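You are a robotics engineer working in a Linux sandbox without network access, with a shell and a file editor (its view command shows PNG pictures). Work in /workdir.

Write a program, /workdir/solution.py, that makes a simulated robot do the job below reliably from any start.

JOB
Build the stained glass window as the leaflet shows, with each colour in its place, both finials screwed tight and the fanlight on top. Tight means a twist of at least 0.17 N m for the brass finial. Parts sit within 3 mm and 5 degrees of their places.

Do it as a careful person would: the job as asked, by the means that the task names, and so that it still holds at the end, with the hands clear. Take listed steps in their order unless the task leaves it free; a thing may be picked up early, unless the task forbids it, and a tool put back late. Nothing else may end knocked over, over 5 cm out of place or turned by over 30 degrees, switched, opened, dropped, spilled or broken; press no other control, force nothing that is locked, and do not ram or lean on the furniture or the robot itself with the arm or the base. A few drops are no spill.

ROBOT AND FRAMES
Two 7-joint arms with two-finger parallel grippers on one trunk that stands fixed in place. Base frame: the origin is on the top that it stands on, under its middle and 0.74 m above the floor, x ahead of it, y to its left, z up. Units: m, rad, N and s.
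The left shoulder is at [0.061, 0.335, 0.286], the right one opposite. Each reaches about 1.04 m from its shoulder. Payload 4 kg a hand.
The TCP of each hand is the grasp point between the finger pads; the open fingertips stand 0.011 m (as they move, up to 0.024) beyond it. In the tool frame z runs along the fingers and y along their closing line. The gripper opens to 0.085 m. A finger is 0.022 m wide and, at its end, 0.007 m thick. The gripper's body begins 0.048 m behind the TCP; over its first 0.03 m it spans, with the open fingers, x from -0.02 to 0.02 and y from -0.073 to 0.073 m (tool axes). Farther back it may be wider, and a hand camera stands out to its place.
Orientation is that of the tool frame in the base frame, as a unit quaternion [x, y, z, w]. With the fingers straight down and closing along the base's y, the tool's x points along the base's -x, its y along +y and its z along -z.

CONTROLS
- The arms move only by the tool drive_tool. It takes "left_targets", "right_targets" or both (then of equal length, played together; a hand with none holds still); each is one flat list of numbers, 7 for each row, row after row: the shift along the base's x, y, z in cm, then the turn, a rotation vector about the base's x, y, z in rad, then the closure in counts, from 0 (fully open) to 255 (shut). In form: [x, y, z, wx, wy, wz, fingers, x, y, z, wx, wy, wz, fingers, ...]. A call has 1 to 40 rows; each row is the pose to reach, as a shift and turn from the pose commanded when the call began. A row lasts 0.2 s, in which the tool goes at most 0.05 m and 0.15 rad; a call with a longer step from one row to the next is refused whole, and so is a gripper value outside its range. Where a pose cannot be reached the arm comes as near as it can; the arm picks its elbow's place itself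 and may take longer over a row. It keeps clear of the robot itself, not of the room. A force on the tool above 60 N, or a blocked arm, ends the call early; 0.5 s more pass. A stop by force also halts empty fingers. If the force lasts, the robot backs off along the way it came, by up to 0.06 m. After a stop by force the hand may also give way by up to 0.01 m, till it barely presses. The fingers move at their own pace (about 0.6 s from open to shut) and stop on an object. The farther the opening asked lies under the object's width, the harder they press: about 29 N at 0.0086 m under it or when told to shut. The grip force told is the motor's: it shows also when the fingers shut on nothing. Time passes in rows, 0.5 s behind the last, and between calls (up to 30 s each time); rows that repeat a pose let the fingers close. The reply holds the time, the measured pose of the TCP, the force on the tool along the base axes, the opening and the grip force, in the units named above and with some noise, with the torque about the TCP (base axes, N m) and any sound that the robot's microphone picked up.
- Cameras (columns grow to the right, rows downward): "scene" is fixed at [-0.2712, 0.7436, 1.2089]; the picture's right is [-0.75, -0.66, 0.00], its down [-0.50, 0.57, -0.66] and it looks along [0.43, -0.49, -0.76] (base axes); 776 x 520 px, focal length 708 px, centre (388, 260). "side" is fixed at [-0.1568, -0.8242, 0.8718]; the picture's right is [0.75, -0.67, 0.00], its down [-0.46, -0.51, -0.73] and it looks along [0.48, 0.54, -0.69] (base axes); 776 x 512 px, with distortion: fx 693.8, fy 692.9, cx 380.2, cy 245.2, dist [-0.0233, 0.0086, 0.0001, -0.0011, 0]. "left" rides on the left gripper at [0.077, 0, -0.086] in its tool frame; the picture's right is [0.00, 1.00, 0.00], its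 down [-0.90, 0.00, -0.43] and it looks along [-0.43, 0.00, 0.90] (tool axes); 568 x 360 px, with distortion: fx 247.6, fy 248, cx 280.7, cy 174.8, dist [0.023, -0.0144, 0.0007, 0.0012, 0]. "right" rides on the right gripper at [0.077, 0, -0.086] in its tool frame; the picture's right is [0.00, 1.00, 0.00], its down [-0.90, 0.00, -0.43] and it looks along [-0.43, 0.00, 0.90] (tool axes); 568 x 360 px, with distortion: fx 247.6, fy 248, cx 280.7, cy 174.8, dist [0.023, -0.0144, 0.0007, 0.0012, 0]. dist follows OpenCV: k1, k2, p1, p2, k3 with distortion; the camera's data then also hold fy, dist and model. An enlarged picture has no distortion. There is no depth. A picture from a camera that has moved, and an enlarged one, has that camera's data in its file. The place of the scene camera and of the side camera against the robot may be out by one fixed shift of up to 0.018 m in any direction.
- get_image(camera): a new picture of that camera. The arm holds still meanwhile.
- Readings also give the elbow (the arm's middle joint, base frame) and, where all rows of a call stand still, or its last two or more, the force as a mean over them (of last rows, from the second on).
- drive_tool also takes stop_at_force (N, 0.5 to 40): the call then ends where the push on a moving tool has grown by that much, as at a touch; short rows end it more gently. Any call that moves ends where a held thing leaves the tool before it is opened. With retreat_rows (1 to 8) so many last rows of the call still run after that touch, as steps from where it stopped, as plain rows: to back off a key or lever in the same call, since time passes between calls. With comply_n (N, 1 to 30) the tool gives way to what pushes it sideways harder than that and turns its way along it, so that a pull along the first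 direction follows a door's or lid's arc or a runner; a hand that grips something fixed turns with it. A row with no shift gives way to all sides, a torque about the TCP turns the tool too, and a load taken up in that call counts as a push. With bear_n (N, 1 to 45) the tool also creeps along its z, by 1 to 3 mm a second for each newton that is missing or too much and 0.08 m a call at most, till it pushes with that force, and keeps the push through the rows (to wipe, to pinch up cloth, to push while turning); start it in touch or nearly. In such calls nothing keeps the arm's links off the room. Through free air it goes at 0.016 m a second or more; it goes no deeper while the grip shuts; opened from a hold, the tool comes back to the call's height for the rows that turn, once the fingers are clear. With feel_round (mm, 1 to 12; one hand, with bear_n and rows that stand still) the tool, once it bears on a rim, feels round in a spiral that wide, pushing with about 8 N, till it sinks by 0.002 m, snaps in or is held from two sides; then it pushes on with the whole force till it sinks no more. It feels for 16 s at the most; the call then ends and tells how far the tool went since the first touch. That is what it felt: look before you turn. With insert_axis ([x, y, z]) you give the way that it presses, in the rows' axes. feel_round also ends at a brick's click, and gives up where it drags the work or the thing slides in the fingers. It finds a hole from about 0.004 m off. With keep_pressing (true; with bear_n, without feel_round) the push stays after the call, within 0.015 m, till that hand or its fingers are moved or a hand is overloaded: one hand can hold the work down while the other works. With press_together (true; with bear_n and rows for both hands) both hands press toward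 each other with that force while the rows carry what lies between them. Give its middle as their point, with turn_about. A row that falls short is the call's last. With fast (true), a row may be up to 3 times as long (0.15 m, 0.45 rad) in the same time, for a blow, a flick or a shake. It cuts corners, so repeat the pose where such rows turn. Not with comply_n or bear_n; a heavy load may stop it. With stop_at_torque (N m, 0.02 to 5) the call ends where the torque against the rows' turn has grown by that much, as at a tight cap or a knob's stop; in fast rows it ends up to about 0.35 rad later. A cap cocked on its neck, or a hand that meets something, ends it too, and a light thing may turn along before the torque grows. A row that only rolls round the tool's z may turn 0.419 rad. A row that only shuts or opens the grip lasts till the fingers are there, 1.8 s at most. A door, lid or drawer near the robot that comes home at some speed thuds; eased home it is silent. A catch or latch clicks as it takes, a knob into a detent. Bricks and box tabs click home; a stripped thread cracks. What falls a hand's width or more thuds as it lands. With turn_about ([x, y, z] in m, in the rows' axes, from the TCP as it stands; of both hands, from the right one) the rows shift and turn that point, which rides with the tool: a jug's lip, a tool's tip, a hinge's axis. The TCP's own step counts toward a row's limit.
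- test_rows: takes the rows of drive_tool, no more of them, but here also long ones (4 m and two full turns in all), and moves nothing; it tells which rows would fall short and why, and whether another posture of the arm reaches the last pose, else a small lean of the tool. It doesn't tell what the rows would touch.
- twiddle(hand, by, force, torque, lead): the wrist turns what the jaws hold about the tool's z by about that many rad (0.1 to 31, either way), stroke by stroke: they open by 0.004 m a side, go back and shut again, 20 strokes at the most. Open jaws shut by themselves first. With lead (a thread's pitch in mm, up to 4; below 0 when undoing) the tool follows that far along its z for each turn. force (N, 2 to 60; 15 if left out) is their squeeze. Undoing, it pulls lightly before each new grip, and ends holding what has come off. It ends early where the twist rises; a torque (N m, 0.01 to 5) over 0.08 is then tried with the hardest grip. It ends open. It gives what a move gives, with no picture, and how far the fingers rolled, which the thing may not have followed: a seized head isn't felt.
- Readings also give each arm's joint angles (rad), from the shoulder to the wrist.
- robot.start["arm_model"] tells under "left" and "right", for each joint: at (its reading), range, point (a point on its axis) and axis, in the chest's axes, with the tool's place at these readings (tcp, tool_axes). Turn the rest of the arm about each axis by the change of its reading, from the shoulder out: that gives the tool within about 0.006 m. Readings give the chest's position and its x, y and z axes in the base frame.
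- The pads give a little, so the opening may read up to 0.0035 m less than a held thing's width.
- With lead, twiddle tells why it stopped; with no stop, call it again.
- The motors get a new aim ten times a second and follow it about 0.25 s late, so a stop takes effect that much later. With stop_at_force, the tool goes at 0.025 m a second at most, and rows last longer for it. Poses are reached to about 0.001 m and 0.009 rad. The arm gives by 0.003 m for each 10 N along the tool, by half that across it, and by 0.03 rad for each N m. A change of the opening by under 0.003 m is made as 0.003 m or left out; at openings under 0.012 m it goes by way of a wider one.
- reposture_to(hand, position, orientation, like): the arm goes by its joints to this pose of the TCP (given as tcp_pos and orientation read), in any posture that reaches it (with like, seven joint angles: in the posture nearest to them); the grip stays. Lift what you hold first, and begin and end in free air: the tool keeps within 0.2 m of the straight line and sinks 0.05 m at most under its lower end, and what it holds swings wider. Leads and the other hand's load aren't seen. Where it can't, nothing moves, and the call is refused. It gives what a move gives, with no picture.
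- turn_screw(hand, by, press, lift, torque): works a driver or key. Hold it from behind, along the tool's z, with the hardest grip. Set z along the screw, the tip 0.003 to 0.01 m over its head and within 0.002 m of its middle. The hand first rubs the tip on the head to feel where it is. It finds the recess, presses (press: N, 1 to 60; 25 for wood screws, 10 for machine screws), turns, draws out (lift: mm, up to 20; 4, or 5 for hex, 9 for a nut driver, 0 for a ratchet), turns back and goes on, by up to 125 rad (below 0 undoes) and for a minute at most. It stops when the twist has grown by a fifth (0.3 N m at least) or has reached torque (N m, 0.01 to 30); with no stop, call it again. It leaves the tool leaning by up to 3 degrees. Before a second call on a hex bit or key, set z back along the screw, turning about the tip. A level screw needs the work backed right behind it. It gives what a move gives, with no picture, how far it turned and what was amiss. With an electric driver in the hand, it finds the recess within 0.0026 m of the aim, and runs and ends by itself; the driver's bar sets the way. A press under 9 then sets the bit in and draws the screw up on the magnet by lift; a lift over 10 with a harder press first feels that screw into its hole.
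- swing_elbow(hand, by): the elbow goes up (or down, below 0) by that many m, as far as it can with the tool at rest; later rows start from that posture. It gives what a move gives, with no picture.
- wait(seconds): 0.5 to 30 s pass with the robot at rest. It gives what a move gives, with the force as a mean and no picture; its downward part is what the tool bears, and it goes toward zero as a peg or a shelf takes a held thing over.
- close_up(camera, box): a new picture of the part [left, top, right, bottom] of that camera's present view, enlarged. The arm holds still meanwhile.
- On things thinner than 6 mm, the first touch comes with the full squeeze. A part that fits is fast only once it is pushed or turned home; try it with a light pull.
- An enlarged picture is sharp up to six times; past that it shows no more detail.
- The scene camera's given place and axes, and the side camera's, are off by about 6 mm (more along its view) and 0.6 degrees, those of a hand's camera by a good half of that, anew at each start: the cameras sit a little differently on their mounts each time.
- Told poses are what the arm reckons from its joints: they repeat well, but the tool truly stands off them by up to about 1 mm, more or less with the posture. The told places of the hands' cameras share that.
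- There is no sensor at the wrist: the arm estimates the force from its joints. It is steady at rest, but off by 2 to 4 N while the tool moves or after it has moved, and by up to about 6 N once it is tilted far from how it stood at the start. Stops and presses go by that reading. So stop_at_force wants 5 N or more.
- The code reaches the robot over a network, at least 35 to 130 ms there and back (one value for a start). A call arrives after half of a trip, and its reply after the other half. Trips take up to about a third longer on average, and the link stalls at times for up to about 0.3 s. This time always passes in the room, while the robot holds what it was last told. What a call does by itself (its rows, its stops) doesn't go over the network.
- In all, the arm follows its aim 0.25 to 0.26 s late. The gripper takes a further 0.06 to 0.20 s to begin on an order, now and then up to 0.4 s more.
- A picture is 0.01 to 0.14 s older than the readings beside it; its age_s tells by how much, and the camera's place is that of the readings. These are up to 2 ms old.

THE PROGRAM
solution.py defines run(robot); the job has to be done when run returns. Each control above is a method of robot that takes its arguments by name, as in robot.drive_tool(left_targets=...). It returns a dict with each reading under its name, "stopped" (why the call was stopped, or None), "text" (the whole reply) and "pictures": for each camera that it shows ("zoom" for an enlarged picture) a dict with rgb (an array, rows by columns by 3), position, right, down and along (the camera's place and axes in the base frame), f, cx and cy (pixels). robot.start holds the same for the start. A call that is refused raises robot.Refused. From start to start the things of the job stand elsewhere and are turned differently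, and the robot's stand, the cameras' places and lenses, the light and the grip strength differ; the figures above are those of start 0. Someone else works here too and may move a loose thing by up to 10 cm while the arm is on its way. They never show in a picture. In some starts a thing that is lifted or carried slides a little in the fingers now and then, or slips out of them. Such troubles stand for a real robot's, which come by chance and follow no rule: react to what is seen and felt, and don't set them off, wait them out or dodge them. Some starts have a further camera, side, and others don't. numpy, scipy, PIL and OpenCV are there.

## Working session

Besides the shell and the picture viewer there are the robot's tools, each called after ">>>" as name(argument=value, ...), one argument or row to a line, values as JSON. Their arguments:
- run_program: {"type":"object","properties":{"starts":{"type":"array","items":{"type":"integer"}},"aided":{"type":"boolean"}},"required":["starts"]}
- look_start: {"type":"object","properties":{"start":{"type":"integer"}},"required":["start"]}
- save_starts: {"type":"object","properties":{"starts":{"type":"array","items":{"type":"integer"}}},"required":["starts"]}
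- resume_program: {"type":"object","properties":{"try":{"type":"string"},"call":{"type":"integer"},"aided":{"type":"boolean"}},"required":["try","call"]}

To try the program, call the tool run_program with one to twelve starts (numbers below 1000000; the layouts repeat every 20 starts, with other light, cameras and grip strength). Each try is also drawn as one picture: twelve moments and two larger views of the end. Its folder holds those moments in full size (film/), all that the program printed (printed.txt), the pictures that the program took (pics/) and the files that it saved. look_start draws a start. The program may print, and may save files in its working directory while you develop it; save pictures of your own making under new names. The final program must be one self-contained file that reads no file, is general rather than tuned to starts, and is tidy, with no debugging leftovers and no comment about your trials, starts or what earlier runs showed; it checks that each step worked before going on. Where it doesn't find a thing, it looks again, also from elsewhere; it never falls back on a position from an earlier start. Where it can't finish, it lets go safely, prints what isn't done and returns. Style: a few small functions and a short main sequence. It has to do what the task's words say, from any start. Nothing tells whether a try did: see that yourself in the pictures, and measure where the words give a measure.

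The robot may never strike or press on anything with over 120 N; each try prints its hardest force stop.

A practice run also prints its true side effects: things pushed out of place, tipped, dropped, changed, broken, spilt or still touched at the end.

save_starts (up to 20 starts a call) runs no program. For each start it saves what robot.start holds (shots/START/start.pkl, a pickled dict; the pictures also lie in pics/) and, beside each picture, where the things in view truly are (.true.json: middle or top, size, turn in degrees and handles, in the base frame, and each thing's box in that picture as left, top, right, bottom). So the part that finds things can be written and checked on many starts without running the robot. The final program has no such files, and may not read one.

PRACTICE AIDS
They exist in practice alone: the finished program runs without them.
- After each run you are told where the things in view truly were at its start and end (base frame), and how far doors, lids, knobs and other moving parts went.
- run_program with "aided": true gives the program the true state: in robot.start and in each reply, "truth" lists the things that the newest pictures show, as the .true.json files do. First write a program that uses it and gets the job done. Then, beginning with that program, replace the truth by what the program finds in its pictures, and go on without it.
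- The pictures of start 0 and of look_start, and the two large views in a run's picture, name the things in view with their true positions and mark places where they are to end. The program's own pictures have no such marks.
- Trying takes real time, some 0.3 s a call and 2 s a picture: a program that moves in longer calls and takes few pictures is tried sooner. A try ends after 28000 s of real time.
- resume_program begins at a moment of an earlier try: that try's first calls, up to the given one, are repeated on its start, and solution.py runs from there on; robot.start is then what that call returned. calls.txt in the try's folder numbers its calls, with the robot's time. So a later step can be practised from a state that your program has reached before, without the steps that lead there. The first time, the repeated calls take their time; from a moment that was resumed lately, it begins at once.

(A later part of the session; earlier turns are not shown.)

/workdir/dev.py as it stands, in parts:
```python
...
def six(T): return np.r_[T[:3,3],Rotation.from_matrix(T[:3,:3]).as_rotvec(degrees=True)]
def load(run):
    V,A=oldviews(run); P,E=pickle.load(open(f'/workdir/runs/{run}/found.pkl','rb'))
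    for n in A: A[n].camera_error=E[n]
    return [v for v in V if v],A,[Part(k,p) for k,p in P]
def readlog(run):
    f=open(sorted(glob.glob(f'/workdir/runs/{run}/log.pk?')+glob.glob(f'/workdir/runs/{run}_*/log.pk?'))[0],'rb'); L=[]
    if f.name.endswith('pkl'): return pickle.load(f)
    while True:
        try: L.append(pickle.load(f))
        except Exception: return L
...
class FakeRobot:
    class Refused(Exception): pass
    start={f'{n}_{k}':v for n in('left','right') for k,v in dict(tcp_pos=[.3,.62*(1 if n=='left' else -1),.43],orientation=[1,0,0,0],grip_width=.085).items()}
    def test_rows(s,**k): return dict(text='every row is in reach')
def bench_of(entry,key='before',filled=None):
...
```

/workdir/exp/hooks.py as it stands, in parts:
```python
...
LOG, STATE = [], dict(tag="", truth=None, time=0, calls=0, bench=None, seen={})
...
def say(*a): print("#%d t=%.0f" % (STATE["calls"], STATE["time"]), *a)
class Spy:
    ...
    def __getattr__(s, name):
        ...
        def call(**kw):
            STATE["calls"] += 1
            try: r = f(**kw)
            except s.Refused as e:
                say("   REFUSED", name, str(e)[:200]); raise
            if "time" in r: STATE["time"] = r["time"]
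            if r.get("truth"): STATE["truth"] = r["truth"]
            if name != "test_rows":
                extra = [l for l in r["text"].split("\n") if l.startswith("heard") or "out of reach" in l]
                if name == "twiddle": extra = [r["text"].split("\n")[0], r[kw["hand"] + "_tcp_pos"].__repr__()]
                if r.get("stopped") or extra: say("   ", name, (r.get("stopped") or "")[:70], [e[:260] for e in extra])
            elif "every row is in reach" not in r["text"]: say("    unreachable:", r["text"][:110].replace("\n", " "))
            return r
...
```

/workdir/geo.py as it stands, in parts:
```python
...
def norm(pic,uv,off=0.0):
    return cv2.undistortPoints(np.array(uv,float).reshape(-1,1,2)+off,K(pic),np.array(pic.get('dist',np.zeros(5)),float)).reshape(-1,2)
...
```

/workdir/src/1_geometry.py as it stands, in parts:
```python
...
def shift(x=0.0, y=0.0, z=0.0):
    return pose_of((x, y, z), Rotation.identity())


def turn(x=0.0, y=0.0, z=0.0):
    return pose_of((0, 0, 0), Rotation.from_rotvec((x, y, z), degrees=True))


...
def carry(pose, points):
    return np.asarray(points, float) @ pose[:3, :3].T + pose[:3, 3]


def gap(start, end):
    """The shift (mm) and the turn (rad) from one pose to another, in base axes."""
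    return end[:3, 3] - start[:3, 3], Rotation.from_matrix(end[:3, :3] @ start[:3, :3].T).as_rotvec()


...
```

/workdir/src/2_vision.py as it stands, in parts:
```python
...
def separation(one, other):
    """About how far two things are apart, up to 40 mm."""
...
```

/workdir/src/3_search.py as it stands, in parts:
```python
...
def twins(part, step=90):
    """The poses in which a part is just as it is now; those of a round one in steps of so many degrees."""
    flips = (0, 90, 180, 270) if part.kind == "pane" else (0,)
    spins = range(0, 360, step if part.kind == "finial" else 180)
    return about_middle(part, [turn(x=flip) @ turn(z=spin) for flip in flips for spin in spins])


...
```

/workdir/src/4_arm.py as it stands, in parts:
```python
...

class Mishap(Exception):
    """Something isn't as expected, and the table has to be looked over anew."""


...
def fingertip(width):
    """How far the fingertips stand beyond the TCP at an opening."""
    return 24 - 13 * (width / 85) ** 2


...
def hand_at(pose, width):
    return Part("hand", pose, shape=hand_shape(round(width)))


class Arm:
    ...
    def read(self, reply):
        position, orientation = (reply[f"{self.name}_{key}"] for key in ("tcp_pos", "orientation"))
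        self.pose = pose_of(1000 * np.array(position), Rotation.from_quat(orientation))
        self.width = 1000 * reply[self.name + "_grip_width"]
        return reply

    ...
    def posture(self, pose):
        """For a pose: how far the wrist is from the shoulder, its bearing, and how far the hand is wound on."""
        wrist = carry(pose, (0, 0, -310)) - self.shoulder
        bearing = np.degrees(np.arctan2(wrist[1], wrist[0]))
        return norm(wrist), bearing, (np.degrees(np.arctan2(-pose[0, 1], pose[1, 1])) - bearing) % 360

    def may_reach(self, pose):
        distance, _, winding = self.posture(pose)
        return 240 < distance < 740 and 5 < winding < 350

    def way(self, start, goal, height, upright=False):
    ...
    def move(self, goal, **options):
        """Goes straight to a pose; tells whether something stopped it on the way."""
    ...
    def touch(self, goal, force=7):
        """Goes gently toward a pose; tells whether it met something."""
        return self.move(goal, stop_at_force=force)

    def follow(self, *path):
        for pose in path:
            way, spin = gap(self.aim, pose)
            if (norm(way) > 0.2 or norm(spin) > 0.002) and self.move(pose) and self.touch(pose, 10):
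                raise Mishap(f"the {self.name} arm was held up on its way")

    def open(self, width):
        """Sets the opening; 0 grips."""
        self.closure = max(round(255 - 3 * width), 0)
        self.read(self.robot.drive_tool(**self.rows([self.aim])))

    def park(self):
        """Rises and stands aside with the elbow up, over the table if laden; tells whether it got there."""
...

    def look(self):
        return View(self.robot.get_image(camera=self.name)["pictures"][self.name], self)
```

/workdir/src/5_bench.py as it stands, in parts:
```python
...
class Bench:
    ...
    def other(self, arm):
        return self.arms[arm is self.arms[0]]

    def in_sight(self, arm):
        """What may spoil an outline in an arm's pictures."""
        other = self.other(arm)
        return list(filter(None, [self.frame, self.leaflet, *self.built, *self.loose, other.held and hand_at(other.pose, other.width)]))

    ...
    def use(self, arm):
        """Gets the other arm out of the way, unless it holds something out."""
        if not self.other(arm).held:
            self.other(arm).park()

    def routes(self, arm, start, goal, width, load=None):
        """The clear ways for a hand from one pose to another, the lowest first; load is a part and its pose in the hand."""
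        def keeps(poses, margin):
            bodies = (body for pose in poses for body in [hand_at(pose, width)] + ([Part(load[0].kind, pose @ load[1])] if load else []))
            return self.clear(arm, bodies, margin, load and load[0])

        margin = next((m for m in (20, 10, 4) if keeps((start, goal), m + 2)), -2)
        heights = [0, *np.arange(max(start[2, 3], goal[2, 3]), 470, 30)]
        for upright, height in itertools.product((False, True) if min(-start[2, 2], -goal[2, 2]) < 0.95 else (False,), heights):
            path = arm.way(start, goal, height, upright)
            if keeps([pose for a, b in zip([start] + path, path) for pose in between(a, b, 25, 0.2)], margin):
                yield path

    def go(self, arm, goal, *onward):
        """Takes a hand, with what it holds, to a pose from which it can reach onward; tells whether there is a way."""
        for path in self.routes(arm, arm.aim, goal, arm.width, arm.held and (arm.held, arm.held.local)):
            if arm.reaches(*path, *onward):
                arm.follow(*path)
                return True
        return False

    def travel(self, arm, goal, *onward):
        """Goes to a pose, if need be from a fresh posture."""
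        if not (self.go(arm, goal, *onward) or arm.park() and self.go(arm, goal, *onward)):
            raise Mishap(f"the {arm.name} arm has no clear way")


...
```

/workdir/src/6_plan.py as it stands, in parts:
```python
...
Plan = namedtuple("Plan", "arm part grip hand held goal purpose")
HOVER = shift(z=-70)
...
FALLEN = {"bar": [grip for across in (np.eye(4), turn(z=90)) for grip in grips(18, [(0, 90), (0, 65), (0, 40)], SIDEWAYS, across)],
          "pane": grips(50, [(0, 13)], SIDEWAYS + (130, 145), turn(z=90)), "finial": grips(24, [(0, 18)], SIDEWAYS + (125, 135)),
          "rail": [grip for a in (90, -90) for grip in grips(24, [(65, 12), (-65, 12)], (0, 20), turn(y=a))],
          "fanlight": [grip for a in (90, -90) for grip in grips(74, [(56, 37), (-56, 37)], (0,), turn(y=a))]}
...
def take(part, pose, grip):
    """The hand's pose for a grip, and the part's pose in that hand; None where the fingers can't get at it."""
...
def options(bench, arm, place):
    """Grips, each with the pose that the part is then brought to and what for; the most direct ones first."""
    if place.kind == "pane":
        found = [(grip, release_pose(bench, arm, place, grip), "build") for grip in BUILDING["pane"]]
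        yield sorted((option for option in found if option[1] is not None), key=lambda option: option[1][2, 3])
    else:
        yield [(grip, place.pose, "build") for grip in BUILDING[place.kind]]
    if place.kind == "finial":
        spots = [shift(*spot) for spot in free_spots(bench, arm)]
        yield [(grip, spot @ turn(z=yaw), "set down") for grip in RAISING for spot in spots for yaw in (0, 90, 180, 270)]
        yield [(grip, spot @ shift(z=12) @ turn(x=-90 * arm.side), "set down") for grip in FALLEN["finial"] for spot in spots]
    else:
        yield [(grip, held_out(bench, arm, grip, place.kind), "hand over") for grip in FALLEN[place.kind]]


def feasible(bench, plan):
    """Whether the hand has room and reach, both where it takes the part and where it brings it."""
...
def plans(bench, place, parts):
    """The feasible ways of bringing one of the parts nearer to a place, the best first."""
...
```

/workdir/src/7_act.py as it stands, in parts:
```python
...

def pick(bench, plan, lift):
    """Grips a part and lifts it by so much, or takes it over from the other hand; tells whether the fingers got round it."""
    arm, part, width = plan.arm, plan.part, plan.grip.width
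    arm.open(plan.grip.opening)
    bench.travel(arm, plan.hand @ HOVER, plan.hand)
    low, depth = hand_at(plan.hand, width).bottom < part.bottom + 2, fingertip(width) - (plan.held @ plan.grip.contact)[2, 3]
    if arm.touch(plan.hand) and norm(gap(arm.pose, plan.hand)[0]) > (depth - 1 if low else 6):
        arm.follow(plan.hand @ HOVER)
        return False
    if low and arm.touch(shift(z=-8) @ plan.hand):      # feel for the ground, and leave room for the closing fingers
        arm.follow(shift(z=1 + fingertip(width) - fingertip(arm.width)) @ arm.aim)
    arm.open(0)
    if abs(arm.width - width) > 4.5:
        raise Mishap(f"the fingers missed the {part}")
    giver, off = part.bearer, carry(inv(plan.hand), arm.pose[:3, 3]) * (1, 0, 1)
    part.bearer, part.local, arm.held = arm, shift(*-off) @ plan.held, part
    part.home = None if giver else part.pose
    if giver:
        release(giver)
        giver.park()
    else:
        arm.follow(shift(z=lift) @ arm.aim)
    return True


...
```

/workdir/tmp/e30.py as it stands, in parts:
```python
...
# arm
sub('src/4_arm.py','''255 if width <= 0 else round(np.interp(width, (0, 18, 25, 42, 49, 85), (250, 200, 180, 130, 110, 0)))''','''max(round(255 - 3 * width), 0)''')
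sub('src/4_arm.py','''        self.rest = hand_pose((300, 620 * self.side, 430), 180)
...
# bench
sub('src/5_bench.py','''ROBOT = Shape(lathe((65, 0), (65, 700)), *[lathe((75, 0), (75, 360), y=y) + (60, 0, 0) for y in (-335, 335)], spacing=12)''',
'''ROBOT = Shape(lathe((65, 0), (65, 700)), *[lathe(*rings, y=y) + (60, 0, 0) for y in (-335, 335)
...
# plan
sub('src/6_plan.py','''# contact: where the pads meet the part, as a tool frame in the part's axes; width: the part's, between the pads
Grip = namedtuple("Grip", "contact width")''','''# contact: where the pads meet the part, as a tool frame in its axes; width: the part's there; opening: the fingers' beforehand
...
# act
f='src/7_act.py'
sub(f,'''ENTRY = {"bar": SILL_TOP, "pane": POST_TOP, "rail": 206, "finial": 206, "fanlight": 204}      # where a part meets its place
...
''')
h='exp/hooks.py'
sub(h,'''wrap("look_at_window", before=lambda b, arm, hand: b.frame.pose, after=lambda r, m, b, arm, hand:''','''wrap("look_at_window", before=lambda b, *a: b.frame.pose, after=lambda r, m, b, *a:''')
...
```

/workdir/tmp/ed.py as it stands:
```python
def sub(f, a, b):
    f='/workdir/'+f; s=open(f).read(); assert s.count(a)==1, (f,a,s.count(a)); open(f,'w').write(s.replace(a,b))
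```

```bash
cd /workdir && W=230 ./pr 021_start5 | grep -v "frame q\|changed by as much" | sed -n '/#145[0-9]/,/#16[0-9][0-9]/p' | cut -c1-230 | head -40; echo; W=230 ./pr 021_start9 | grep -v "changed by as much" | sed -n '/#8[5-9][0-9]/,/#10[3-9][0-9]/p' | cut -c1-200 | head -60
```

```text
#1450 t=1675     unreachable: left hand would fall short: row 28, 29, 30, 31, 32, 33, 34, 35 (row 28: the arm would meet the robot's body; s
#1451 t=1675     unreachable: left hand would fall short: row 18, 19, 20, 21, 22, 23, 24, 25, 26, 27, 28, 29, 30, 31, 32, 33, 34, 35, 36, 37
#1452 t=1675     unreachable: left hand would fall short: row 19, 20, 21, 22, 23, 24, 25, 26, 27, 28, 29, 30, 31, 32, 33, 34, 35, 36, 37, 38
#1455 t=1675     unreachable: left hand would fall short: row 19, 20, 21, 22, 23, 24, 25, 26, 27, 28, 29, 30, 31, 32, 33, 34, 35, 36, 37, 38
#1456 t=1675     unreachable: left hand would fall short: row 30, 32, 33, 34, 35 (row 30: the arm would meet the robot's body; short by 0.07
#1462 t=1675     unreachable: left hand would fall short: row 27, 28, 29, 30, 31, 32, 33, 34 (row 27: joint 6 at its end (1 is at the should
#1463 t=1675     unreachable: left hand would fall short: row 28, 29, 30, 31, 32, 33, 34, 35 (row 28: joint 6 at its end (1 is at the should
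#1464 t=1675     unreachable: left hand would fall short: row 28, 29, 30, 31, 32, 33, 34, 35 (row 28: joint 6 at its end (1 is at the should
#1477 t=1675     unreachable: left hand would fall short: row 18, 19, 20, 21, 22, 23, 24, 25 (row 18: joint 4 at its end (1 is at the should
#1478 t=1675     unreachable: left hand would fall short: row 19, 20, 21, 22, 23, 24, 25 (row 19: joint 4 at its end (1 is at the shoulder);
#1479 t=1675     unreachable: left hand would fall short: row 19, 20, 21, 22, 23, 24 (row 19: joint 4 at its end (1 is at the shoulder); sho
#1480 t=1675     unreachable: left hand would fall short: row 26, 27 (row 26: joint 6 at its end (1 is at the shoulder); short by 0.018 m an
#1481 t=1675     unreachable: left hand would fall short: row 26, 27 (row 26: joint 6 at its end (1 is at the shoulder); short by 0.018 m an
#1482 t=1675     unreachable: left hand would fall short: row 28, 29 (row 28: joint 6 at its end (1 is at the shoulder); short by 0.017 m an
#1483 t=1675     unreachable: left hand would fall short: row 19, 20, 21, 22, 23, 24, 25 (row 19: joint 4 at its end (1 is at the shoulder);
#1484 t=1675     unreachable: left hand would fall short: row 19, 20, 21, 22, 23, 24, 25 (row 19: joint 4 at its end (1 is at the shoulder);
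#1485 t=1675     unreachable: left hand would fall short: row 20, 21, 22, 23, 24, 25 (row 20: joint 4 at its end (1 is at the shoulder); sho
#1487 t=1675     unreachable: left hand would fall short: row 27, 28, 29, 30, 31, 32, 33, 34, 35 (row 27: the arm would meet the robot's bod
#1488 t=1675     unreachable: left hand would fall short: row 21, 22, 23, 24, 25, 26, 27, 28, 29, 30, 31, 32, 33, 34, 35, 36, 37, 38, 39, 40
#1489 t=1675     unreachable: left hand would fall short: row 29 (row 29: joint 6 at its end (1 is at the shoulder); short by 0.007 m and 0.
#1490 t=1675     unreachable: left hand would fall short: row 29 (row 29: joint 6 at its end (1 is at the shoulder); short by 0.007 m and 0.
#1491 t=1675     unreachable: left hand would fall short: row 29 (row 29: joint 6 at its end (1 is at the shoulder); short by 0.007 m and 0.
#1492 t=1675     unreachable: left hand would fall short: row 31, 32, 33, 34, 35 (row 31: the arm would meet the robot's body; short by 0.03
#1493 t=1675     unreachable: left hand would fall short: row 31, 32, 33, 34, 35 (row 31: the arm would meet the robot's body; short by 0.03
#1494 t=1675     unreachable: left hand would fall short: row 21, 22, 23, 24, 25, 26, 27, 28, 29, 30, 31, 32, 33, 34, 35, 36, 37, 38, 39, 40
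#1495 t=1675 pick right finial [205. 376.  12.] set down approach [ 0.03  0.15 -0.99] cam [0.2  0.97 0.15] goal [510. -39.  12.]
#1499 t=1734     drive_tool stopped in row 2 (right hand): the force on the tool changed by as muc []
#1500 t=1735     drive_tool stopped in row 1 (right hand): the force on the tool changed by as muc []
#1503 t=1738 picked w=24.5 off plan [-0.   -9.6   0.25]
#1503 t=1738 set down finial [509.74 -39.48  12.18  90.     0.     0.  ]
#1508 t=1749     drive_tool stopped in row 2 (right hand): the force on the tool changed by as muc []
#1511 t=1752 ==== place finial [125. 194.]
#1517 t=1758     drive_tool stopped in row 3 (right hand): the force on the tool passed its limit  []
#1518 t=1759     drive_tool stopped in row 1 (right hand): the force on the tool changed by as muc []
the right arm was held up on its way
#1582 t=1829 survey: frame [ 377.82 -154.25  -10.98] leaflet [ 528.82 -412.34    0.04] 2 loose of 2 pic 165
#1582 t=1829      fanlight [496. 313.  52.] up [ 0.01 -0.    1.  ] 0.94 
#1582 t=1829      finial [509. -60.  11.] up [ 0.01 -0.99 -0.14] 0.91 
#1582 t=1829 ==== place finial [125. 194.]
#1590 t=1845 inspected finial q 0.9 moved [-1.   0.6  0.2] turned 14 177 up [-0.04 -0.99  0.1 ]  pics 166 167

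#850 t=1025     unreachable: right hand would fall short: row 11, 12, 13, 14, 15, 16, 17, 18, 19, 20, 21, 22, 23, 24, 25, 26 (row 11: joint
#851 t=1025     unreachable: right hand would fall short: row 13, 14, 15, 16, 17, 18, 19, 20, 21, 22, 23, 24, 25, 26 (row 13: joint 3, 5, 7
#852 t=1025     unreachable: right hand would fall short: row 14, 15, 16, 17, 18, 19, 20, 21, 22, 23, 24, 25 (row 14: joint 3, 5, 7 at its 
#865 t=1128 inspected finial q 1.05 moved [-0.7 -0.8 -0.2] turned 12 2 up [-0.49 -0.87 -0.03]  pics 141 146
#868 t=1138 pick left finial [248. 365.  20.] set down approach [-0.16 -0.27 -0.95] cam [ 0.47  0.82 -0.31] goal [510.  80.  12.]
#876 t=1166 picked w=24.4 off plan [0.   1.15 0.7 ]
#876 t=1166 set down finial [510.01  80.    12.01 -90.     0.     0.  ]
#885 t=1183 ==== place finial [-125.  194.]
#898 t=1194 inspected finial q 0.97 moved [-6.8 -0.3  0. ] turned 5 2 up [-0.02  1.    0.1 ]  pics 147 149
#899 t=1194 pick left finial [503.  99.  12.] set down approach [ 0.06 -0.75 -0.66] cam [ 0.05 -0.66  0.75] goal [510.  80.   0.]
#905 t=1202 picked w=24.4 off plan [-0.   -0.49 -0.32]
#905 t=1202 set down finial [510.01  80.     0.01   0.     0.     0.  ]
#911 t=1211 ==== place finial [-125.  194.]
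#922 t=1218 inspected finial q 1.01 moved [-0.7 -2.4 -1.2] turned 0 0 up [-0.01 -0.    1.  ]  pics 150 152
#923 t=1218 pick left finial [509.  78.  18.] build approach [-0.  0. -1.] cam [ 0. -1. -0.] goal [ 380. -105.  194.]
#929 t=1227 picked w=24.1 off plan [0.   0.61 0.21]
#933 t=1231    frame q 0.87 moved [-0.17 -0.02 -0.    0.07] pic 153
#933 t=1231    held q 0.57 moved [-0.25  0.49 -0.85  1.1   0.01  0.01] 
#936 t=1235    in [ 0.23 -0.39  4.1 ]
#937 t=1296     twiddle  ['time: 1296.2', '[0.3803, -0.1053, 0.2252]']
#938 t=1368     twiddle  ['time: 1367.7', '[0.3802, -0.1048, 0.2231]']
#939 t=1417     twiddle the twist at the wrist rose to the torque asked for ['time: 1416.7', '[0.3803, -0.1049, 0.223]']
#939 t=1417    screwed True
#945 t=1422    frame q 0.89 moved [ 0.34 -0.26 -0.01 -0.01] pic 154
#945 t=1422    filled q 0.72 
#945 t=1422 ==== place finial [125. 194.]
#948 t=1429     unreachable: right hand would fall short: row 9, 10, 11, 12, 13 (row 9: joint 6 at its end (1 is at the shoulder); short by
#949 t=1429     unreachable: right hand would fall short: row 9, 10, 11, 12, 13 (row 9: joint 6 at its end (1 is at the shoulder); short by
#950 t=1429     unreachable: right hand would fall short: row 9, 10, 11, 12, 13 (row 9: joint 6 at its end (1 is at the shoulder); short by
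#951 t=1429     unreachable: right hand would fall short: row 9, 10, 11, 12, 13 (row 9: joint 6 at its end (1 is at the shoulder); short by
#952 t=1429     unreachable: right hand would fall short: row 9, 10, 11, 12, 13 (row 9: joint 6 at its end (1 is at the shoulder); short by
#953 t=1429     unreachable: right hand would fall short: row 9, 10, 11, 12, 13 (row 9: joint 6 at its end (1 is at the shoulder); short by
#954 t=1429     unreachable: right hand would fall short: row 9, 10, 11, 12, 13 (row 9: joint 6 at its end (1 is at the shoulder); short by
#955 t=1429     unreachable: right hand would fall short: row 9, 10, 11, 12, 13 (row 9: joint 6 at its end (1 is at the shoulder); short by
#956 t=1429     unreachable: right hand would fall short: row 12, 13, 14, 15, 16, 17, 18 (row 12: joint 6 at its end (1 is at the shoulder)
#957 t=1429     unreachable: right hand would fall short: row 12, 13, 14, 15, 16, 17, 18 (row 12: joint 6 at its end (1 is at the shoulder)
#958 t=1429     unreachable: right hand would fall short: row 9, 10, 11, 12, 13 (row 9: joint 6 at its end (1 is at the shoulder); short by
#959 t=1429     unreachable: right hand would fall short: row 9, 10, 11, 12, 13 (row 9: joint 6 at its end (1 is at the shoulder); short by
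#960 t=1429     unreachable: right hand would fall short: row 9, 10, 11, 12, 13 (row 9: joint 6 at its end (1 is at the shoulder); short by
#961 t=1429     unreachable: right hand would fall short: row 9, 10, 11, 12, 13 (row 9: joint 6 at its end (1 is at the shoulder); short by
#966 t=1447 inspected finial q 0.15 moved [0. 0. 0.] turned 0 0 up [-0.31  0.95  0.  ]  pics 155 155
the finial is not where it was
#970 t=1453     drive_tool  ['right hand out of reach, approached as far as the arm can: row 3 (row 3: joint 6 at its end (1 is at the shoulder); short by 0.007 m and 0.017 rad)']
#1030 t=1524 survey: frame [386.09  15.02   1.94] leaflet [ 527.52 -412.86    0.93] 2 loose of 2 pic 173
```

```bash
cd /workdir && W=230 ./pr 021_start7 | sed -n '/#632/,/#700/p' | cut -c1-200 | head -12;  W=230 ./pr 021_start7 | grep -c unreach; W=230 ./pr 021_start9 | grep -v "changed by as much" | sed -n '/#590/,/#760/p' | cut -c1-200 | head -50
```

```text
#632 t=777    frame q 0.79 moved [-0.41 -0.02 -0.    0.04] pic 117
#632 t=777    filled q 0.77 
#632 t=777 ==== place red pane [ 30.25 130.  ]
#633 t=777     unreachable: right hand would fall short: row 21, 22, 23, 24, 25, 26, 27, 28, 29 (row 21: the arm would meet the robot's bo
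#634 t=777     unreachable: right hand would fall short: row 12, 13, 14, 15 (row 12: the arm would meet the robot's body; short by 0.02 m 
#635 t=777     unreachable: right hand would fall short: row 17, 18, 19, 20, 31, 32, 33, 34, 35, 36 (row 17: the arm would meet the robot'
#638 t=791     unreachable: left hand would fall short: row 9, 10, 11, 15, 16, 17, 18, 19, 24, 25 (row 9: joint 4 at its end (1 is at the 
no red pane is found within reach
#700 t=855 survey: frame [279.74  21.05   0.08] leaflet [ 439.95 -419.33    1.08] 6 loose of 6 pic 135
24
#590 t=726     drive_tool stopped in row 1 (right hand): the force on the tool changed by as muc []
#593 t=728     drive_tool stopped in row 1 (right hand): the force on the tool changed by as muc []
#596 t=731     drive_tool stopped in row 1 (right hand): the force on the tool changed by as muc []
#599 t=734     drive_tool stopped in row 1 (right hand): the force on the tool changed by as muc []
#601 t=736    NOT IN [ 0.18 -1.19 80.54]
#604 t=737    frame q 0.64 moved [0.3  0.02 0.01 0.01] pic 106
#604 t=737    held q 0.66 moved [-0.09 -0.07 -1.14 -0.02  0.05 -0.02] 
#604 t=737    lean [ 0.29 -0.29]
#607 t=742     drive_tool stopped in row 1 (right hand): the force on the tool changed by as muc []
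#610 t=745     drive_tool stopped in row 1 (right hand): the force on the tool changed by as muc []
#613 t=748     drive_tool stopped in row 1 (right hand): the force on the tool changed by as muc []
#616 t=750     drive_tool stopped in row 1 (right hand): the force on the tool changed by as muc []
#619 t=753     drive_tool stopped in row 1 (right hand): the force on the tool changed by as muc []
#622 t=756     drive_tool stopped in row 1 (right hand): the force on the tool changed by as muc []
#625 t=759     drive_tool stopped in row 1 (right hand): the force on the tool changed by as muc []
#627 t=761    NOT IN [-1.02 -0.7  80.27]
#630 t=762    frame q 0.66 moved [0.07 0.05 0.01 0.02] pic 107
#630 t=762    held q 0.55 moved [-0.03  0.01  0.24 -0.    0.02 -0.  ] 
#630 t=762    lean [-0.84 -0.36]
#633 t=766     drive_tool stopped in row 1 (right hand): the force on the tool changed by as muc []
#636 t=768     drive_tool stopped in row 1 (right hand): the force on the tool changed by as muc []
#639 t=771     drive_tool stopped in row 1 (right hand): the force on the tool changed by as muc []
#642 t=774     drive_tool stopped in row 1 (right hand): the force on the tool changed by as muc []
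#645 t=777     drive_tool stopped in row 1 (right hand): the force on the tool changed by as muc []
#648 t=780     drive_tool stopped in row 1 (right hand): the force on the tool changed by as muc []
#651 t=783     drive_tool stopped in row 1 (right hand): the force on the tool changed by as muc []
#653 t=785    NOT IN [-0.77 -1.   80.07]
the red pane does not go in
#655 t=787 set down red pane [ 255.87 -338.91    7.01    0.08   -0.01    0.33]
#659 t=793     drive_tool stopped in row 2 (right hand): the force on the tool changed by as muc []
#724 t=867 sits in survey red pane False 0.01
#724 t=867 survey: frame [379.83  19.95   0.06] leaflet [ 524.75 -411.6     0.29] 6 loose of 6 pic 125
#724 t=867      rail [460. 340.  24.] up [-0.01 -0.04  1.  ] 0.92 
#724 t=867      fanlight [495. 310.  51.] up [ 0. -0.  1.] 0.95 
#724 t=867      finial [282.  91.  12.] up [-0.31  0.95  0.  ] 0.78 
#724 t=867      finial [248. 365.  20.] up [-0.45 -0.88  0.13] 0.92 
#724 t=867 ==== place red pane [ 30.25 130.  ]
#735 t=888 inspected red pane q 0.72 moved [-0.4  1.   0.3] turned 1 1 up [-0.  0.  1.]  pics 126 128
#736 t=888 pick right red pane [ 255. -316.   32.] build approach [ 0.    0.5  -0.87] cam [-0.   -0.87 -0.5 ] goal [380.  50. 130.]
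#742 t=896 picked w=5.9 off plan [-0.   -0.47 -0.08]
#745 t=900    frame q 0.64 moved [ 0.89  0.03  0.01 -0.07] pic 129
#745 t=900    held q 0.8 moved [-0.11  0.15 -0.38  0.05  0.03 -0.04] 
#745 t=900    lean [0.2  0.85]
#749 t=907    in [-0.65  0.52  0.04]
#755 t=913    frame q 0.8 moved [-0.67  0.03  0.   -0.03] pic 130
#755 t=913    filled q 0.76 
#755 t=913 ==== place blue pane [ 90.75 130.  ]
#766 t=922 inspected blue pane q 0.86 moved [0.8 0.6 0.1] turned 2 2 up [-0. -0.  1.]  pics 131 133
#767 t=922 pick right blue pane [ 406. -339.   31.] build approach [ 0.  0. -1.] cam [-0.01 -1.   -0.  ] goal [380. 111. 130.]
#773 t=930 picked w=5.9 off plan [ 0.    0.12 -0.12]
```

```bash
cd /workdir && cat > tmp/t29.py <<'E'
from dev import *
import time
L=readlog('021_start7'); b=bench_of(L[135],'after')
for a in b.arms: a.pose=a.aim=a.rest
place=b.open_places[13]; part=[p for p in b.loose if p.colour=='red'][0]; arm=b.arms[1]
st=options(b,arm,place); next(st)
for grip,goal,purpose in next(st):
    for pose in twins(part):
        t=take(part,pose,grip)
        if not t: continue
        hand,held=t; last=goal@inv(held)
        taking = [hand_at(hand @ shift(z=-back), grip.opening) for back in (0, 20, 45, 70)]
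        w=lambda hs:min((round(separation(h,t)),t.kind) for t in b.in_sight(arm)+b.fixtures if t is not part for h in hs)
        print(hand[:3,2],hand[:3,0],np.array(arm.posture(hand)).round(),np.array(arm.posture(last)).round(),last[:3,2],last[:3,0],w(taking),round(separation(taking[0],part),1),w([hand_at(last,66)]))
E
./py tmp/t29.py
```

```text
[-0.77 -0.01 -0.63] [-0.63 -0.01  0.77] [347.  -1.   2.] [374.   7.  83.] [-0.    0.91 -0.42] [ 0.   -0.42 -0.91] (26, 'robot') 7.7 (40, 'bar')
[ 0.76  0.01 -0.65] [0.65 0.01 0.76] [ 148. -174.  355.] [374.   7.  83.] [-0.    0.91 -0.42] [ 0.   -0.42 -0.91] (-46, 'robot') 7.7 (40, 'bar')
[-0.77 -0.01 -0.63] [ 0.63  0.01 -0.77] [347.  -1. 182.] [374.   7. 263.] [-0.    0.91 -0.42] [0.   0.42 0.91] (26, 'robot') 7.7 (40, 'bar')
[ 0.76  0.01 -0.65] [-0.65 -0.01 -0.76] [ 148. -174.  175.] [374.   7. 263.] [-0.    0.91 -0.42] [0.   0.42 0.91] (-46, 'robot') 7.7 (40, 'bar')
[ 0.76  0.01 -0.65] [-0.65 -0.01 -0.76] [ 148. -174.  175.] [374.   7. 263.] [ 0.    0.91 -0.42] [-0.    0.42  0.91] (-46, 'robot') 7.7 (40, 'bar')
[-0.77 -0.01 -0.63] [ 0.63  0.01 -0.77] [347.  -1. 182.] [374.   7. 263.] [ 0.    0.91 -0.42] [-0.    0.42  0.91] (26, 'robot') 7.7 (40, 'bar')
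[ 0.76  0.01 -0.65] [0.65 0.01 0.76] [ 148. -174.  355.] [374.   7.  83.] [ 0.    0.91 -0.42] [ 0.   -0.42 -0.91] (-46, 'robot') 7.7 (40, 'bar')
[-0.77 -0.01 -0.63] [-0.63 -0.01  0.77] [347.  -1.   2.] [374.   7.  83.] [ 0.    0.91 -0.42] [ 0.   -0.42 -0.91] (26, 'robot') 7.7 (40, 'bar')
[-0.58 -0.01 -0.81] [-0.81 -0.01  0.58] [284.  -2.   2.] [370.   5.  85.] [-0.    0.95 -0.3 ] [-0.   -0.3  -0.95] (7, 'robot') 7.7 (40, 'bar')
[ 0.56  0.01 -0.83] [0.83 0.01 0.56] [  84. -171.  351.] [370.   5.  85.] [-0.    0.95 -0.3 ] [-0.   -0.3  -0.95] (-61, 'robot') 7.7 (40, 'bar')
[-0.58 -0.01 -0.81] [ 0.81  0.01 -0.58] [284.  -2. 182.] [370.   5. 265.] [-0.    0.95 -0.3 ] [-0.    0.3   0.95] (27, 'robot') 7.7 (40, 'bar')
[ 0.56  0.01 -0.83] [-0.83 -0.01 -0.56] [  84. -171.  171.] [370.   5. 265.] [-0.    0.95 -0.3 ] [-0.    0.3   0.95] (-61, 'robot') 7.7 (40, 'bar')
[ 0.56  0.01 -0.83] [-0.83 -0.01 -0.56] [  84. -171.  171.] [370.   5. 265.] [ 0.    0.95 -0.3 ] [0.   0.3  0.95] (-61, 'robot') 7.7 (40, 'bar')
[-0.58 -0.01 -0.81] [ 0.81  0.01 -0.58] [284.  -2. 182.] [370.   5. 265.] [ 0.    0.95 -0.3 ] [0.   0.3  0.95] (27, 'robot') 7.7 (40, 'bar')
[ 0.56  0.01 -0.83] [0.83 0.01 0.56] [  84. -171.  351.] [370.   5.  85.] [ 0.    0.95 -0.3 ] [ 0.   -0.3  -0.95] (-61, 'robot') 7.7 (40, 'bar')
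[-0.58 -0.01 -0.81] [-0.81 -0.01  0.58] [284.  -2.   2.] [370.   5.  85.] [ 0.    0.95 -0.3 ] [ 0.   -0.3  -0.95] (7, 'robot') 7.7 (40, 'bar')
```

```bash
cd /workdir && cat > tmp/t29.py <<'E'
from dev import *
import time
L=readlog('021_start7'); b=bench_of(L[135],'after')
for a in b.arms: a.pose=a.aim=a.rest
place=b.open_places[13]; part=[p for p in b.loose if p.colour=='red'][0]; arm=b.arms[1]
st=options(b,arm,place); next(st)
def worst(pose): 
    h=hand_at(pose,66); return min((round(separation(h,t)),t.kind) for t in b.in_sight(arm)+b.fixtures)
for grip,goal,purpose in next(st):
    for pose in twins(part):
        t=take(part,pose,grip)
        if not t: continue
        hand,held=t; last=goal@inv(held); plan=Plan(arm,part,grip,hand,held,goal,purpose)
        if not all(map(arm.may_reach,(hand,hand@HOVER,last))): continue
        c=next(b.routes(arm,arm.aim,hand@HOVER,66),None); g=next(b.routes(arm,shift(z=40)@hand,shift(z=30)@last,50,(part,held)),None)
        print(hand[:3,2],hand[:3,0],feasible(b,plan),c is not None,g is not None,[round(separation(hand_at(last@h,66),t)) for h in (np.eye(4),HOVER) for t in (b.frame,b.leaflet)],last[:3,3])
E
./py tmp/t29.py
```

```text
[-0.77 -0.01 -0.63] [ 0.63  0.01 -0.77] False True False [40, 40, 40, 40] [429.78  -7.78 192.88]
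[-0.77 -0.01 -0.63] [ 0.63  0.01 -0.77] False True False [40, 40, 40, 40] [429.78  -7.78 192.88]
[-0.58 -0.01 -0.81] [ 0.81  0.01 -0.58] False True False [40, 40, 40, 40] [429.78  -9.33 195.02]
[-0.58 -0.01 -0.81] [ 0.81  0.01 -0.58] False True False [40, 40, 40, 40] [429.78  -9.33 195.02]
```

```bash
cd /workdir && sed -n '1497,1521p' runs/021_start5/calls.txt | cut -c1-160; cat > solution.py <<'E'
def run(robot):
    for k, v in robot.start.items():
        if k.startswith("right") : print(k, v)
    robot.get_image(camera="scene")
E
```

```text
1497 1724.1 s test_rows
1498 1730.3 s drive_tool
1499 1734.0 s drive_tool
1500 1735.0 s drive_tool
1501 1735.8 s drive_tool
1502 1736.9 s drive_tool
1503 1737.9 s drive_tool
1504 1738.2 s test_rows
1505 1739.8 s drive_tool
1506 1744.0 s drive_tool
1507 1746.2 s drive_tool
1508 1748.8 s drive_tool
1509 1749.8 s drive_tool
1510 1750.9 s drive_tool
1511 1752.0 s drive_tool
1512 1752.4 s test_rows
1513 1753.1 s drive_tool
1514 1753.3 s test_rows
1515 1755.2 s drive_tool
1516 1757.3 s drive_tool
1517 1758.3 s drive_tool
1518 1759.3 s drive_tool
1519 1760.0 s drive_tool
1520 1761.2 s drive_tool
1521 1761.9 s drive_tool
```

>>> resume_program(
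  try="021_start5",
  call=1517,
)

```text
start 5: the program ran to its end; ended at 1758 s after 1 calls; force stops 1, the hardest at 84 N; side effects: or rail is still touched; picture: runs/022_start5/film.png
truly, at the start (base frame, m): orosi window frame middle [0.38, 0.02, 0.103], turned -90.0 degrees; grooved bar middle [0.39, 0.37, 0.102], turned -90.0 degrees; grooved bar middle [0.39, 0.31, 0.102], turned -90.0 degrees; grooved bar middle [0.39, 0.25, 0.102], turned -90.0 degrees; red pane middle [0.405, -0.42, 0.033], turned -90.0 degrees; blue pane middle [0.405, -0.5, 0.033], turned -90.0 degrees; blue pane middle [0.48, -0.5, 0.033], turned -90.0 degrees; red pane middle [0.48, -0.34, 0.033], turned -90.0 degrees; yellow pane middle [0.33, -0.34, 0.033], turned -90.0 degrees; green pane middle [0.255, -0.42, 0.033], turned -90.0 degrees; green pane middle [0.33, -0.42, 0.033], turned -90.0 degrees; yellow pane middle [0.48, -0.42, 0.033], turned -90.0 degrees; blue pane middle [0.405, -0.34, 0.033], turned -90.0 degrees; red pane middle [0.255, -0.34, 0.033], turned -90.0 degrees; red pane middle [0.33, -0.5, 0.033], turned -90.0 degrees; blue pane middle [0.254, -0.5, 0.033], turned -90.0 degrees
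truly, at the end (base frame, m): orosi window frame middle [0.378, -0.154, 0.103], turned -101.0 degrees; grooved bar middle [0.39, -0.095, 0.1], turned -101.0 degrees; grooved bar middle [0.378, -0.154, 0.099], turned -101.0 degrees; grooved bar middle [0.366, -0.214, 0.099], turned -101.0 degrees; red pane middle [0.372, -0.184, 0.155], turned -101.0 degrees; blue pane middle [0.395, -0.065, 0.155], turned -100.0 degrees; blue pane middle [0.372, -0.184, 0.055], turned -101.0 degrees; red pane middle [0.396, -0.065, 0.055], turned -101.0 degrees; yellow pane middle [0.361, -0.243, 0.105], turned -101.0 degrees; green pane middle [0.384, -0.125, 0.105], turned -101.0 degrees; green pane middle [0.372, -0.184, 0.105], turned 79.0 degrees; yellow pane middle [0.396, -0.064, 0.105], turned -101.0 degrees; blue pane middle [0.361, -0.243, 0.155], turned -102.0 degrees; red pane middle [0.384, -0.124, 0.155], turned -101.0 degrees; red pane middle [0.36, -0.243, 0.055], turned -101.0 degrees; blue pane middle [0.384, -0.124, 0.055], turned -102.0 degrees
right_tcp_pos [0.4205, -0.1954, 0.1994]
right_orientation [0.642, 0.612, 0.309, -0.345]
right_ft_force [-1.3, 2.1, -0.5]
right_ft_torque [-0.2, 0.09, -0.2]
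right_grip_width 0.0403
right_grip_force 0.1
right_joint angles [-1.098, 1.241, -1.513, 2.005, 0.407, 0.787, 1.107]
right_elbow [0.2301, -0.688, 0.4278]
right joints allow a turn about the tool's z of [5.585, -2.793]
```

View /workdir/runs/022_start5/film.png

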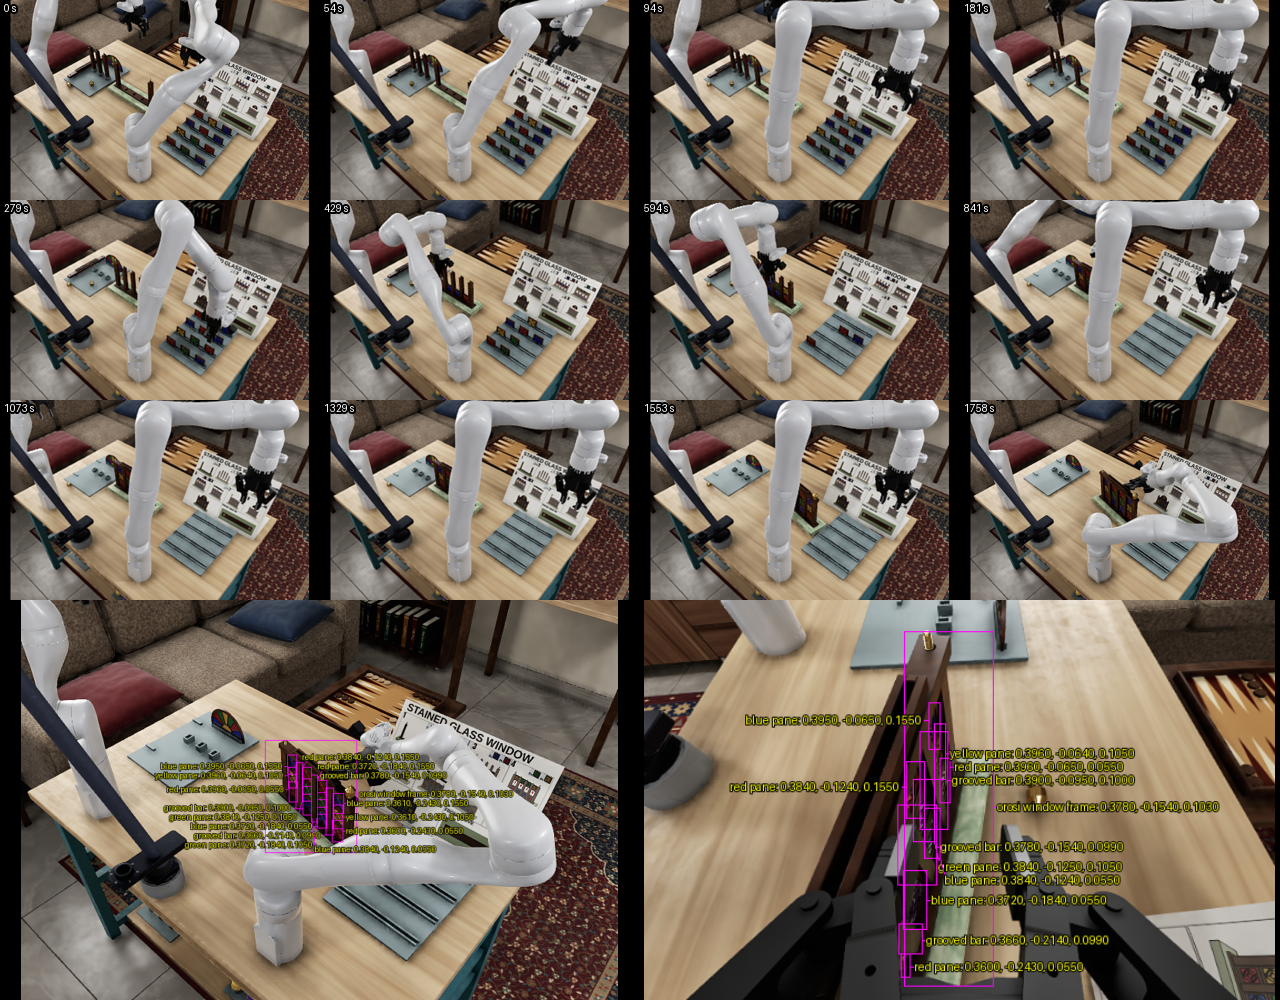

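```bash
cd /workdir && cat > tmp/e31.py <<'E'
from ed import sub
f='src/4_arm.py'
sub(f,'''        self.width = 1000 * reply[self.name + "_grip_width"]
''','''        self.width, self.joints = 1000 * reply[self.name + "_grip_width"], reply[self.name + "_joint angles"]
        self.elbow = 1000 * np.array(reply[self.name + "_elbow"])
''')
sub(f,'''        distance, _, winding = self.posture(pose)
        return 240 < distance < 740 and 5 < winding < 350
''','''        """Whether a pose is in reach with the elbow up, and not so far across that the arm must dodge the trunk."""
        distance, bearing, winding = self.posture(pose)
        return 240 < distance < 740 and 5 < winding < 350 and bearing * self.side > -70
''')
sub(f,'''    def look(self):''','''    def raise_elbow(self):
        """Brings the elbow back over the line from shoulder to wrist, where the forearm is clear of everything."""
        normal = np.cross(self.elbow - self.shoulder, carry(self.pose, WRIST) - self.shoulder)
        if abs(normal[2]) > 0.4 * norm(normal):
            with contextlib.suppress(self.robot.Refused):
                self.read(self.robot.swing_elbow(hand=self.name, by=0.3))

    def unwind(self):
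        """Starts from a fresh posture where the upper arm's joints have drifted round."""
        if abs(self.joints[0]) > 2 or abs(self.joints[2]) > 1.5:
            self.park()

    def look(self):''')
sub(f,'carry(pose, (0, 0, -310))','carry(pose, WRIST)')
sub(f,'''class Mishap(Exception):''','''WRIST = (0, 0, -310)      # in the tool frame


class Mishap(Exception):''')
f='src/5_bench.py'
sub(f,'''        """Gets the other arm out of the way, unless it holds something out."""
''','''        """Makes an arm ready, and gets the other one out of the way unless it holds something out."""
''')
sub(f,'''            self.other(arm).park()
''','''            self.other(arm).park()
        arm.unwind()
''')
sub(f,'''        margin = next((m for m in (20, 10, 4) if keeps((start, goal), m + 2)), -2)
        heights = [0, *np.arange(max(start[2, 3], goal[2, 3]), 470, 30)]
        for upright, height in itertools.product((False, True) if min(-start[2, 2], -goal[2, 2]) < 0.95 else (False,), heights):
''','''        margins = [margin for margin in (20, 8, 3) if keeps((start, goal), margin + 2)][:2] or [-2]
        detours = (False, True) if min(-start[2, 2], -goal[2, 2]) < 0.95 else (False,)
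        for margin, upright, height in itertools.product(margins, detours, [0, *np.arange(max(start[2, 3], goal[2, 3]), 470, 30)]):
''')
sub(f,'''                arm.follow(*path)
                return True
''','''                for pose in path:
                    arm.follow(pose)
                    arm.raise_elbow()
                return True
''')
sub(f,'''        if not (self.go(arm''','''        arm.unwind()
        if not (self.go(arm''')
f='src/6_plan.py'
sub(f,'SIDEWAYS + (125, 135))','SIDEWAYS + (125, 135, 55, 150, 165))')
sub(f,'''        yield [(grip, spot @ shift(z=12) @ turn(x=-90 * arm.side), "set down") for grip in FALLEN["finial"] for spot in spots]
''','''        lying = (shift(z=12) @ turn(x=-90 * arm.side), shift(z=12) @ turn(x=90 * arm.side), shift(z=25) @ turn(x=130 * arm.side))
        yield [(grip, spot @ pose, "set down") for pose in lying for grip in FALLEN["finial"] for spot in spots]
''')
f='src/7_act.py'
s=open(f).read()
a=s.index('def pick('); b=s.index('    arm.open(0)')
s=s[:a]+'''def get_round(arm, plan):
    """Brings the open fingers round a part; tells whether they got far enough."""
    if hand_at(plan.hand, plan.grip.width).bottom > plan.part.bottom + 2:
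        return not arm.touch(plan.hand) or norm(gap(arm.pose, plan.hand)[0]) < 6
    if not arm.touch(shift(z=12) @ plan.hand) and arm.touch(shift(z=-8) @ plan.hand):      # feel for the ground
        arm.follow(shift(z=1 + fingertip(plan.grip.width) - fingertip(arm.width)) @ arm.aim)      # closing fingers reach farther
    contact = plan.hand @ plan.held @ plan.grip.contact
    return hand_at(arm.aim, plan.grip.width).bottom < contact[2, 3] + 0.5


def pick(bench, plan, lift):
    """Grips a part and lifts it by so much, or takes it over from the other hand; tells whether it did."""
    arm, part, width = plan.arm, plan.part, plan.grip.width
    arm.open(plan.grip.opening)
    bench.travel(arm, plan.hand @ HOVER, plan.hand)
    if not get_round(arm, plan):
        arm.follow(arm.aim @ HOVER)
        bench.tried.append(plan)
        return False
'''+s[b:]
open(f,'w').write(s)
sub('dev.py',"grip_width=.085)","grip_width=.085,elbow=[0,0,.7],**{'joint angles':[0]*7})")
h='exp/hooks.py'
sub(h,'''            if name != "test_rows":
''','''            if name in ("swing_elbow", "reposture_to"):
                a = next(a for a in STATE["bench"].arms if a.name == kw["hand"])
                if name == "swing_elbow" or abs(a.joints[0]) > 2 or abs(a.joints[2]) > 1.5: say("    posture", name, a.name, np.array(a.joints), a.elbow, "->", np.array(r[a.name + "_joint angles"]), np.array(r[a.name + "_elbow"]) * 1000, "tcp moved", (np.array(r[a.name + "_tcp_pos"]) * 1000 - a.pose[:3, 3]).round(1))
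            if name != "test_rows":
''')
sub('sm',"unreachable|","unreachable|posture|")
E
PYTHONPATH=tmp python3 tmp/e31.py && ./py tmp/t29.py; python3 - <<'E'
import pickle
s=pickle.load(open('/workdir/shots/0/start.pkl','rb')); print([k for k in s])
E
cat > tmp/t30.py <<'E'
from dev import *
import time
for run,i,key in (('021_start11',-1,'before'),('021_start9',155,'before'),('021_start5',130,'after')):
    L=readlog(run); b=bench_of(L[i],key)
    for a in b.arms: a.pose=a.aim=a.rest
    place=[p for p in b.open_places if p.kind=='finial'][1]; parts=[p for p in b.loose if p.kind=='finial']; t=time.time()
    for plan in itertools.islice(plans(b,place,parts),3):
        print(run,plan.arm.name,plan.purpose,plan.hand[:3,3],plan.hand[:3,2],plan.hand[:3,0],six(plan.goal),round(time.time()-t,1))
E
./py tmp/t30.py
```

```text
[-0.77 -0.01 -0.63] [ 0.63  0.01 -0.77] True True True [40, 40, 40, 40] [429.78  -7.78 192.88]
[-0.77 -0.01 -0.63] [ 0.63  0.01 -0.77] True True True [40, 40, 40, 40] [429.78  -7.78 192.88]
[-0.58 -0.01 -0.81] [ 0.81  0.01 -0.58] True True True [40, 40, 40, 40] [429.78  -9.33 195.02]
[-0.58 -0.01 -0.81] [ 0.81  0.01 -0.58] True True True [40, 40, 40, 40] [429.78  -9.33 195.02]
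['stopped', 'text', 'time', 'left_tcp_pos', 'left_orientation', 'left_ft_force', 'left_ft_torque', 'left_grip_width', 'left_grip_force', 'left_joint angles', 'left_elbow', 'right_tcp_pos', 'right_orientation', 'right_ft_force', 'right_ft_torque', 'right_grip_width', 'right_grip_force', 'right_joint angles', 'right_elbow', 'chest position', 'chest axes', 'pictures', 'arm_model']
021_start11 left set down [268.53 288.58  30.6 ] [-0.22 -0.08 -0.97] [-0.91 -0.34  0.23] [516.    80.76  26.12 130.     0.     0.  ] 2.7
021_start11 left set down [269.76 287.59  30.94] [-0.31  0.01 -0.95] [-0.95  0.02  0.31] [516.    80.76  26.12 130.     0.     0.  ] 2.9
021_start11 left set down [268.53 288.58  30.6 ] [-0.22 -0.08 -0.97] [-0.91 -0.34  0.23] [516.75  -9.23  26.08 130.     0.     0.  ] 3.2
021_start9 left set down [282.68  89.15  23.99] [-0.  0. -1.] [ 0.31 -0.95 -0.  ] [510.12  79.86  11.99 -90.     0.     0.  ] 0.7
021_start9 left set down [282.68  89.15  23.98] [-0.  0. -1.] [ 0.31 -0.95 -0.  ] [510.12  79.86  11.99 -90.     0.     0.  ] 1.0
021_start9 left set down [282.68  89.15  23.99] [-0.  0. -1.] [ 0.31 -0.95 -0.  ] [510.12  79.86  11.99 -90.     0.     0.  ] 1.3
021_start5 left set down [207.6  387.59  26.15] [-0.16 -0.55 -0.82] [ 0.23  0.79 -0.57] [510.2   80.52  12.23 -90.     0.     0.  ] 0.6
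021_start5 left set down [207.57 387.62  26.15] [-0.15 -0.55 -0.82] [ 0.22  0.79 -0.57] [510.2   80.52  12.23 -90.     0.     0.  ] 0.8
021_start5 left set down [207.53 387.61  26.15] [-0.15 -0.55 -0.82] [ 0.22  0.79 -0.57] [510.2   80.52  12.23 -90.     0.     0.  ] 1.1
```

```bash
cd /workdir && cat exp/top.py; cat > exp/drop.py <<'E'
LIMIT = 9
# dev: lets go of some parts on purpose, to practise the recovery; only the first panes are built
DROPS = Counter()
_see = see_held
def see_held(bench, arm, view):
    kind = arm.held.kind
    DROPS[kind] += 1
    if DROPS[kind] == {"bar": 2, "pane": 1, "rail": 1, "fanlight": 1}.get(kind):
        say("DROPPING", kind); print("dropped on purpose")
        arm.robot.drive_tool(**{arm.name + "_targets": [0, 0, 0, 0, 0, 0, 150] * 2})
        arm.open(0); arm.move(shift(z=5) @ arm.aim)
    return _see(bench, arm, view)
_advance = advance
def advance(bench, place):
    if place.kind == "pane" and len(bench.built) >= 5 and not any(p.kind == "pane" and p.pose[2, 2] < 0.9 for p in bench.loose):
        bench.open_places[:] = [p for p in bench.open_places if p.kind not in ("pane", "finial")]
        bench.loose[:] = [p for p in bench.loose if p.kind != "finial"]
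        return
    _advance(bench, place)
E
echo "import pickle" > /dev/null; ./mk drop
```

```text
LIMIT = 4
_adv = advance
def advance(bench, place):
    if place.kind == "pane":
        bench.open_places[:] = [p for p in bench.open_places if p.kind != "pane"]
        bench.fixtures += [p for p in bench.loose if p.kind == "pane"]
        bench.loose[:] = [p for p in bench.loose if p.kind != "pane"]
        return
    _adv(bench, place)
```

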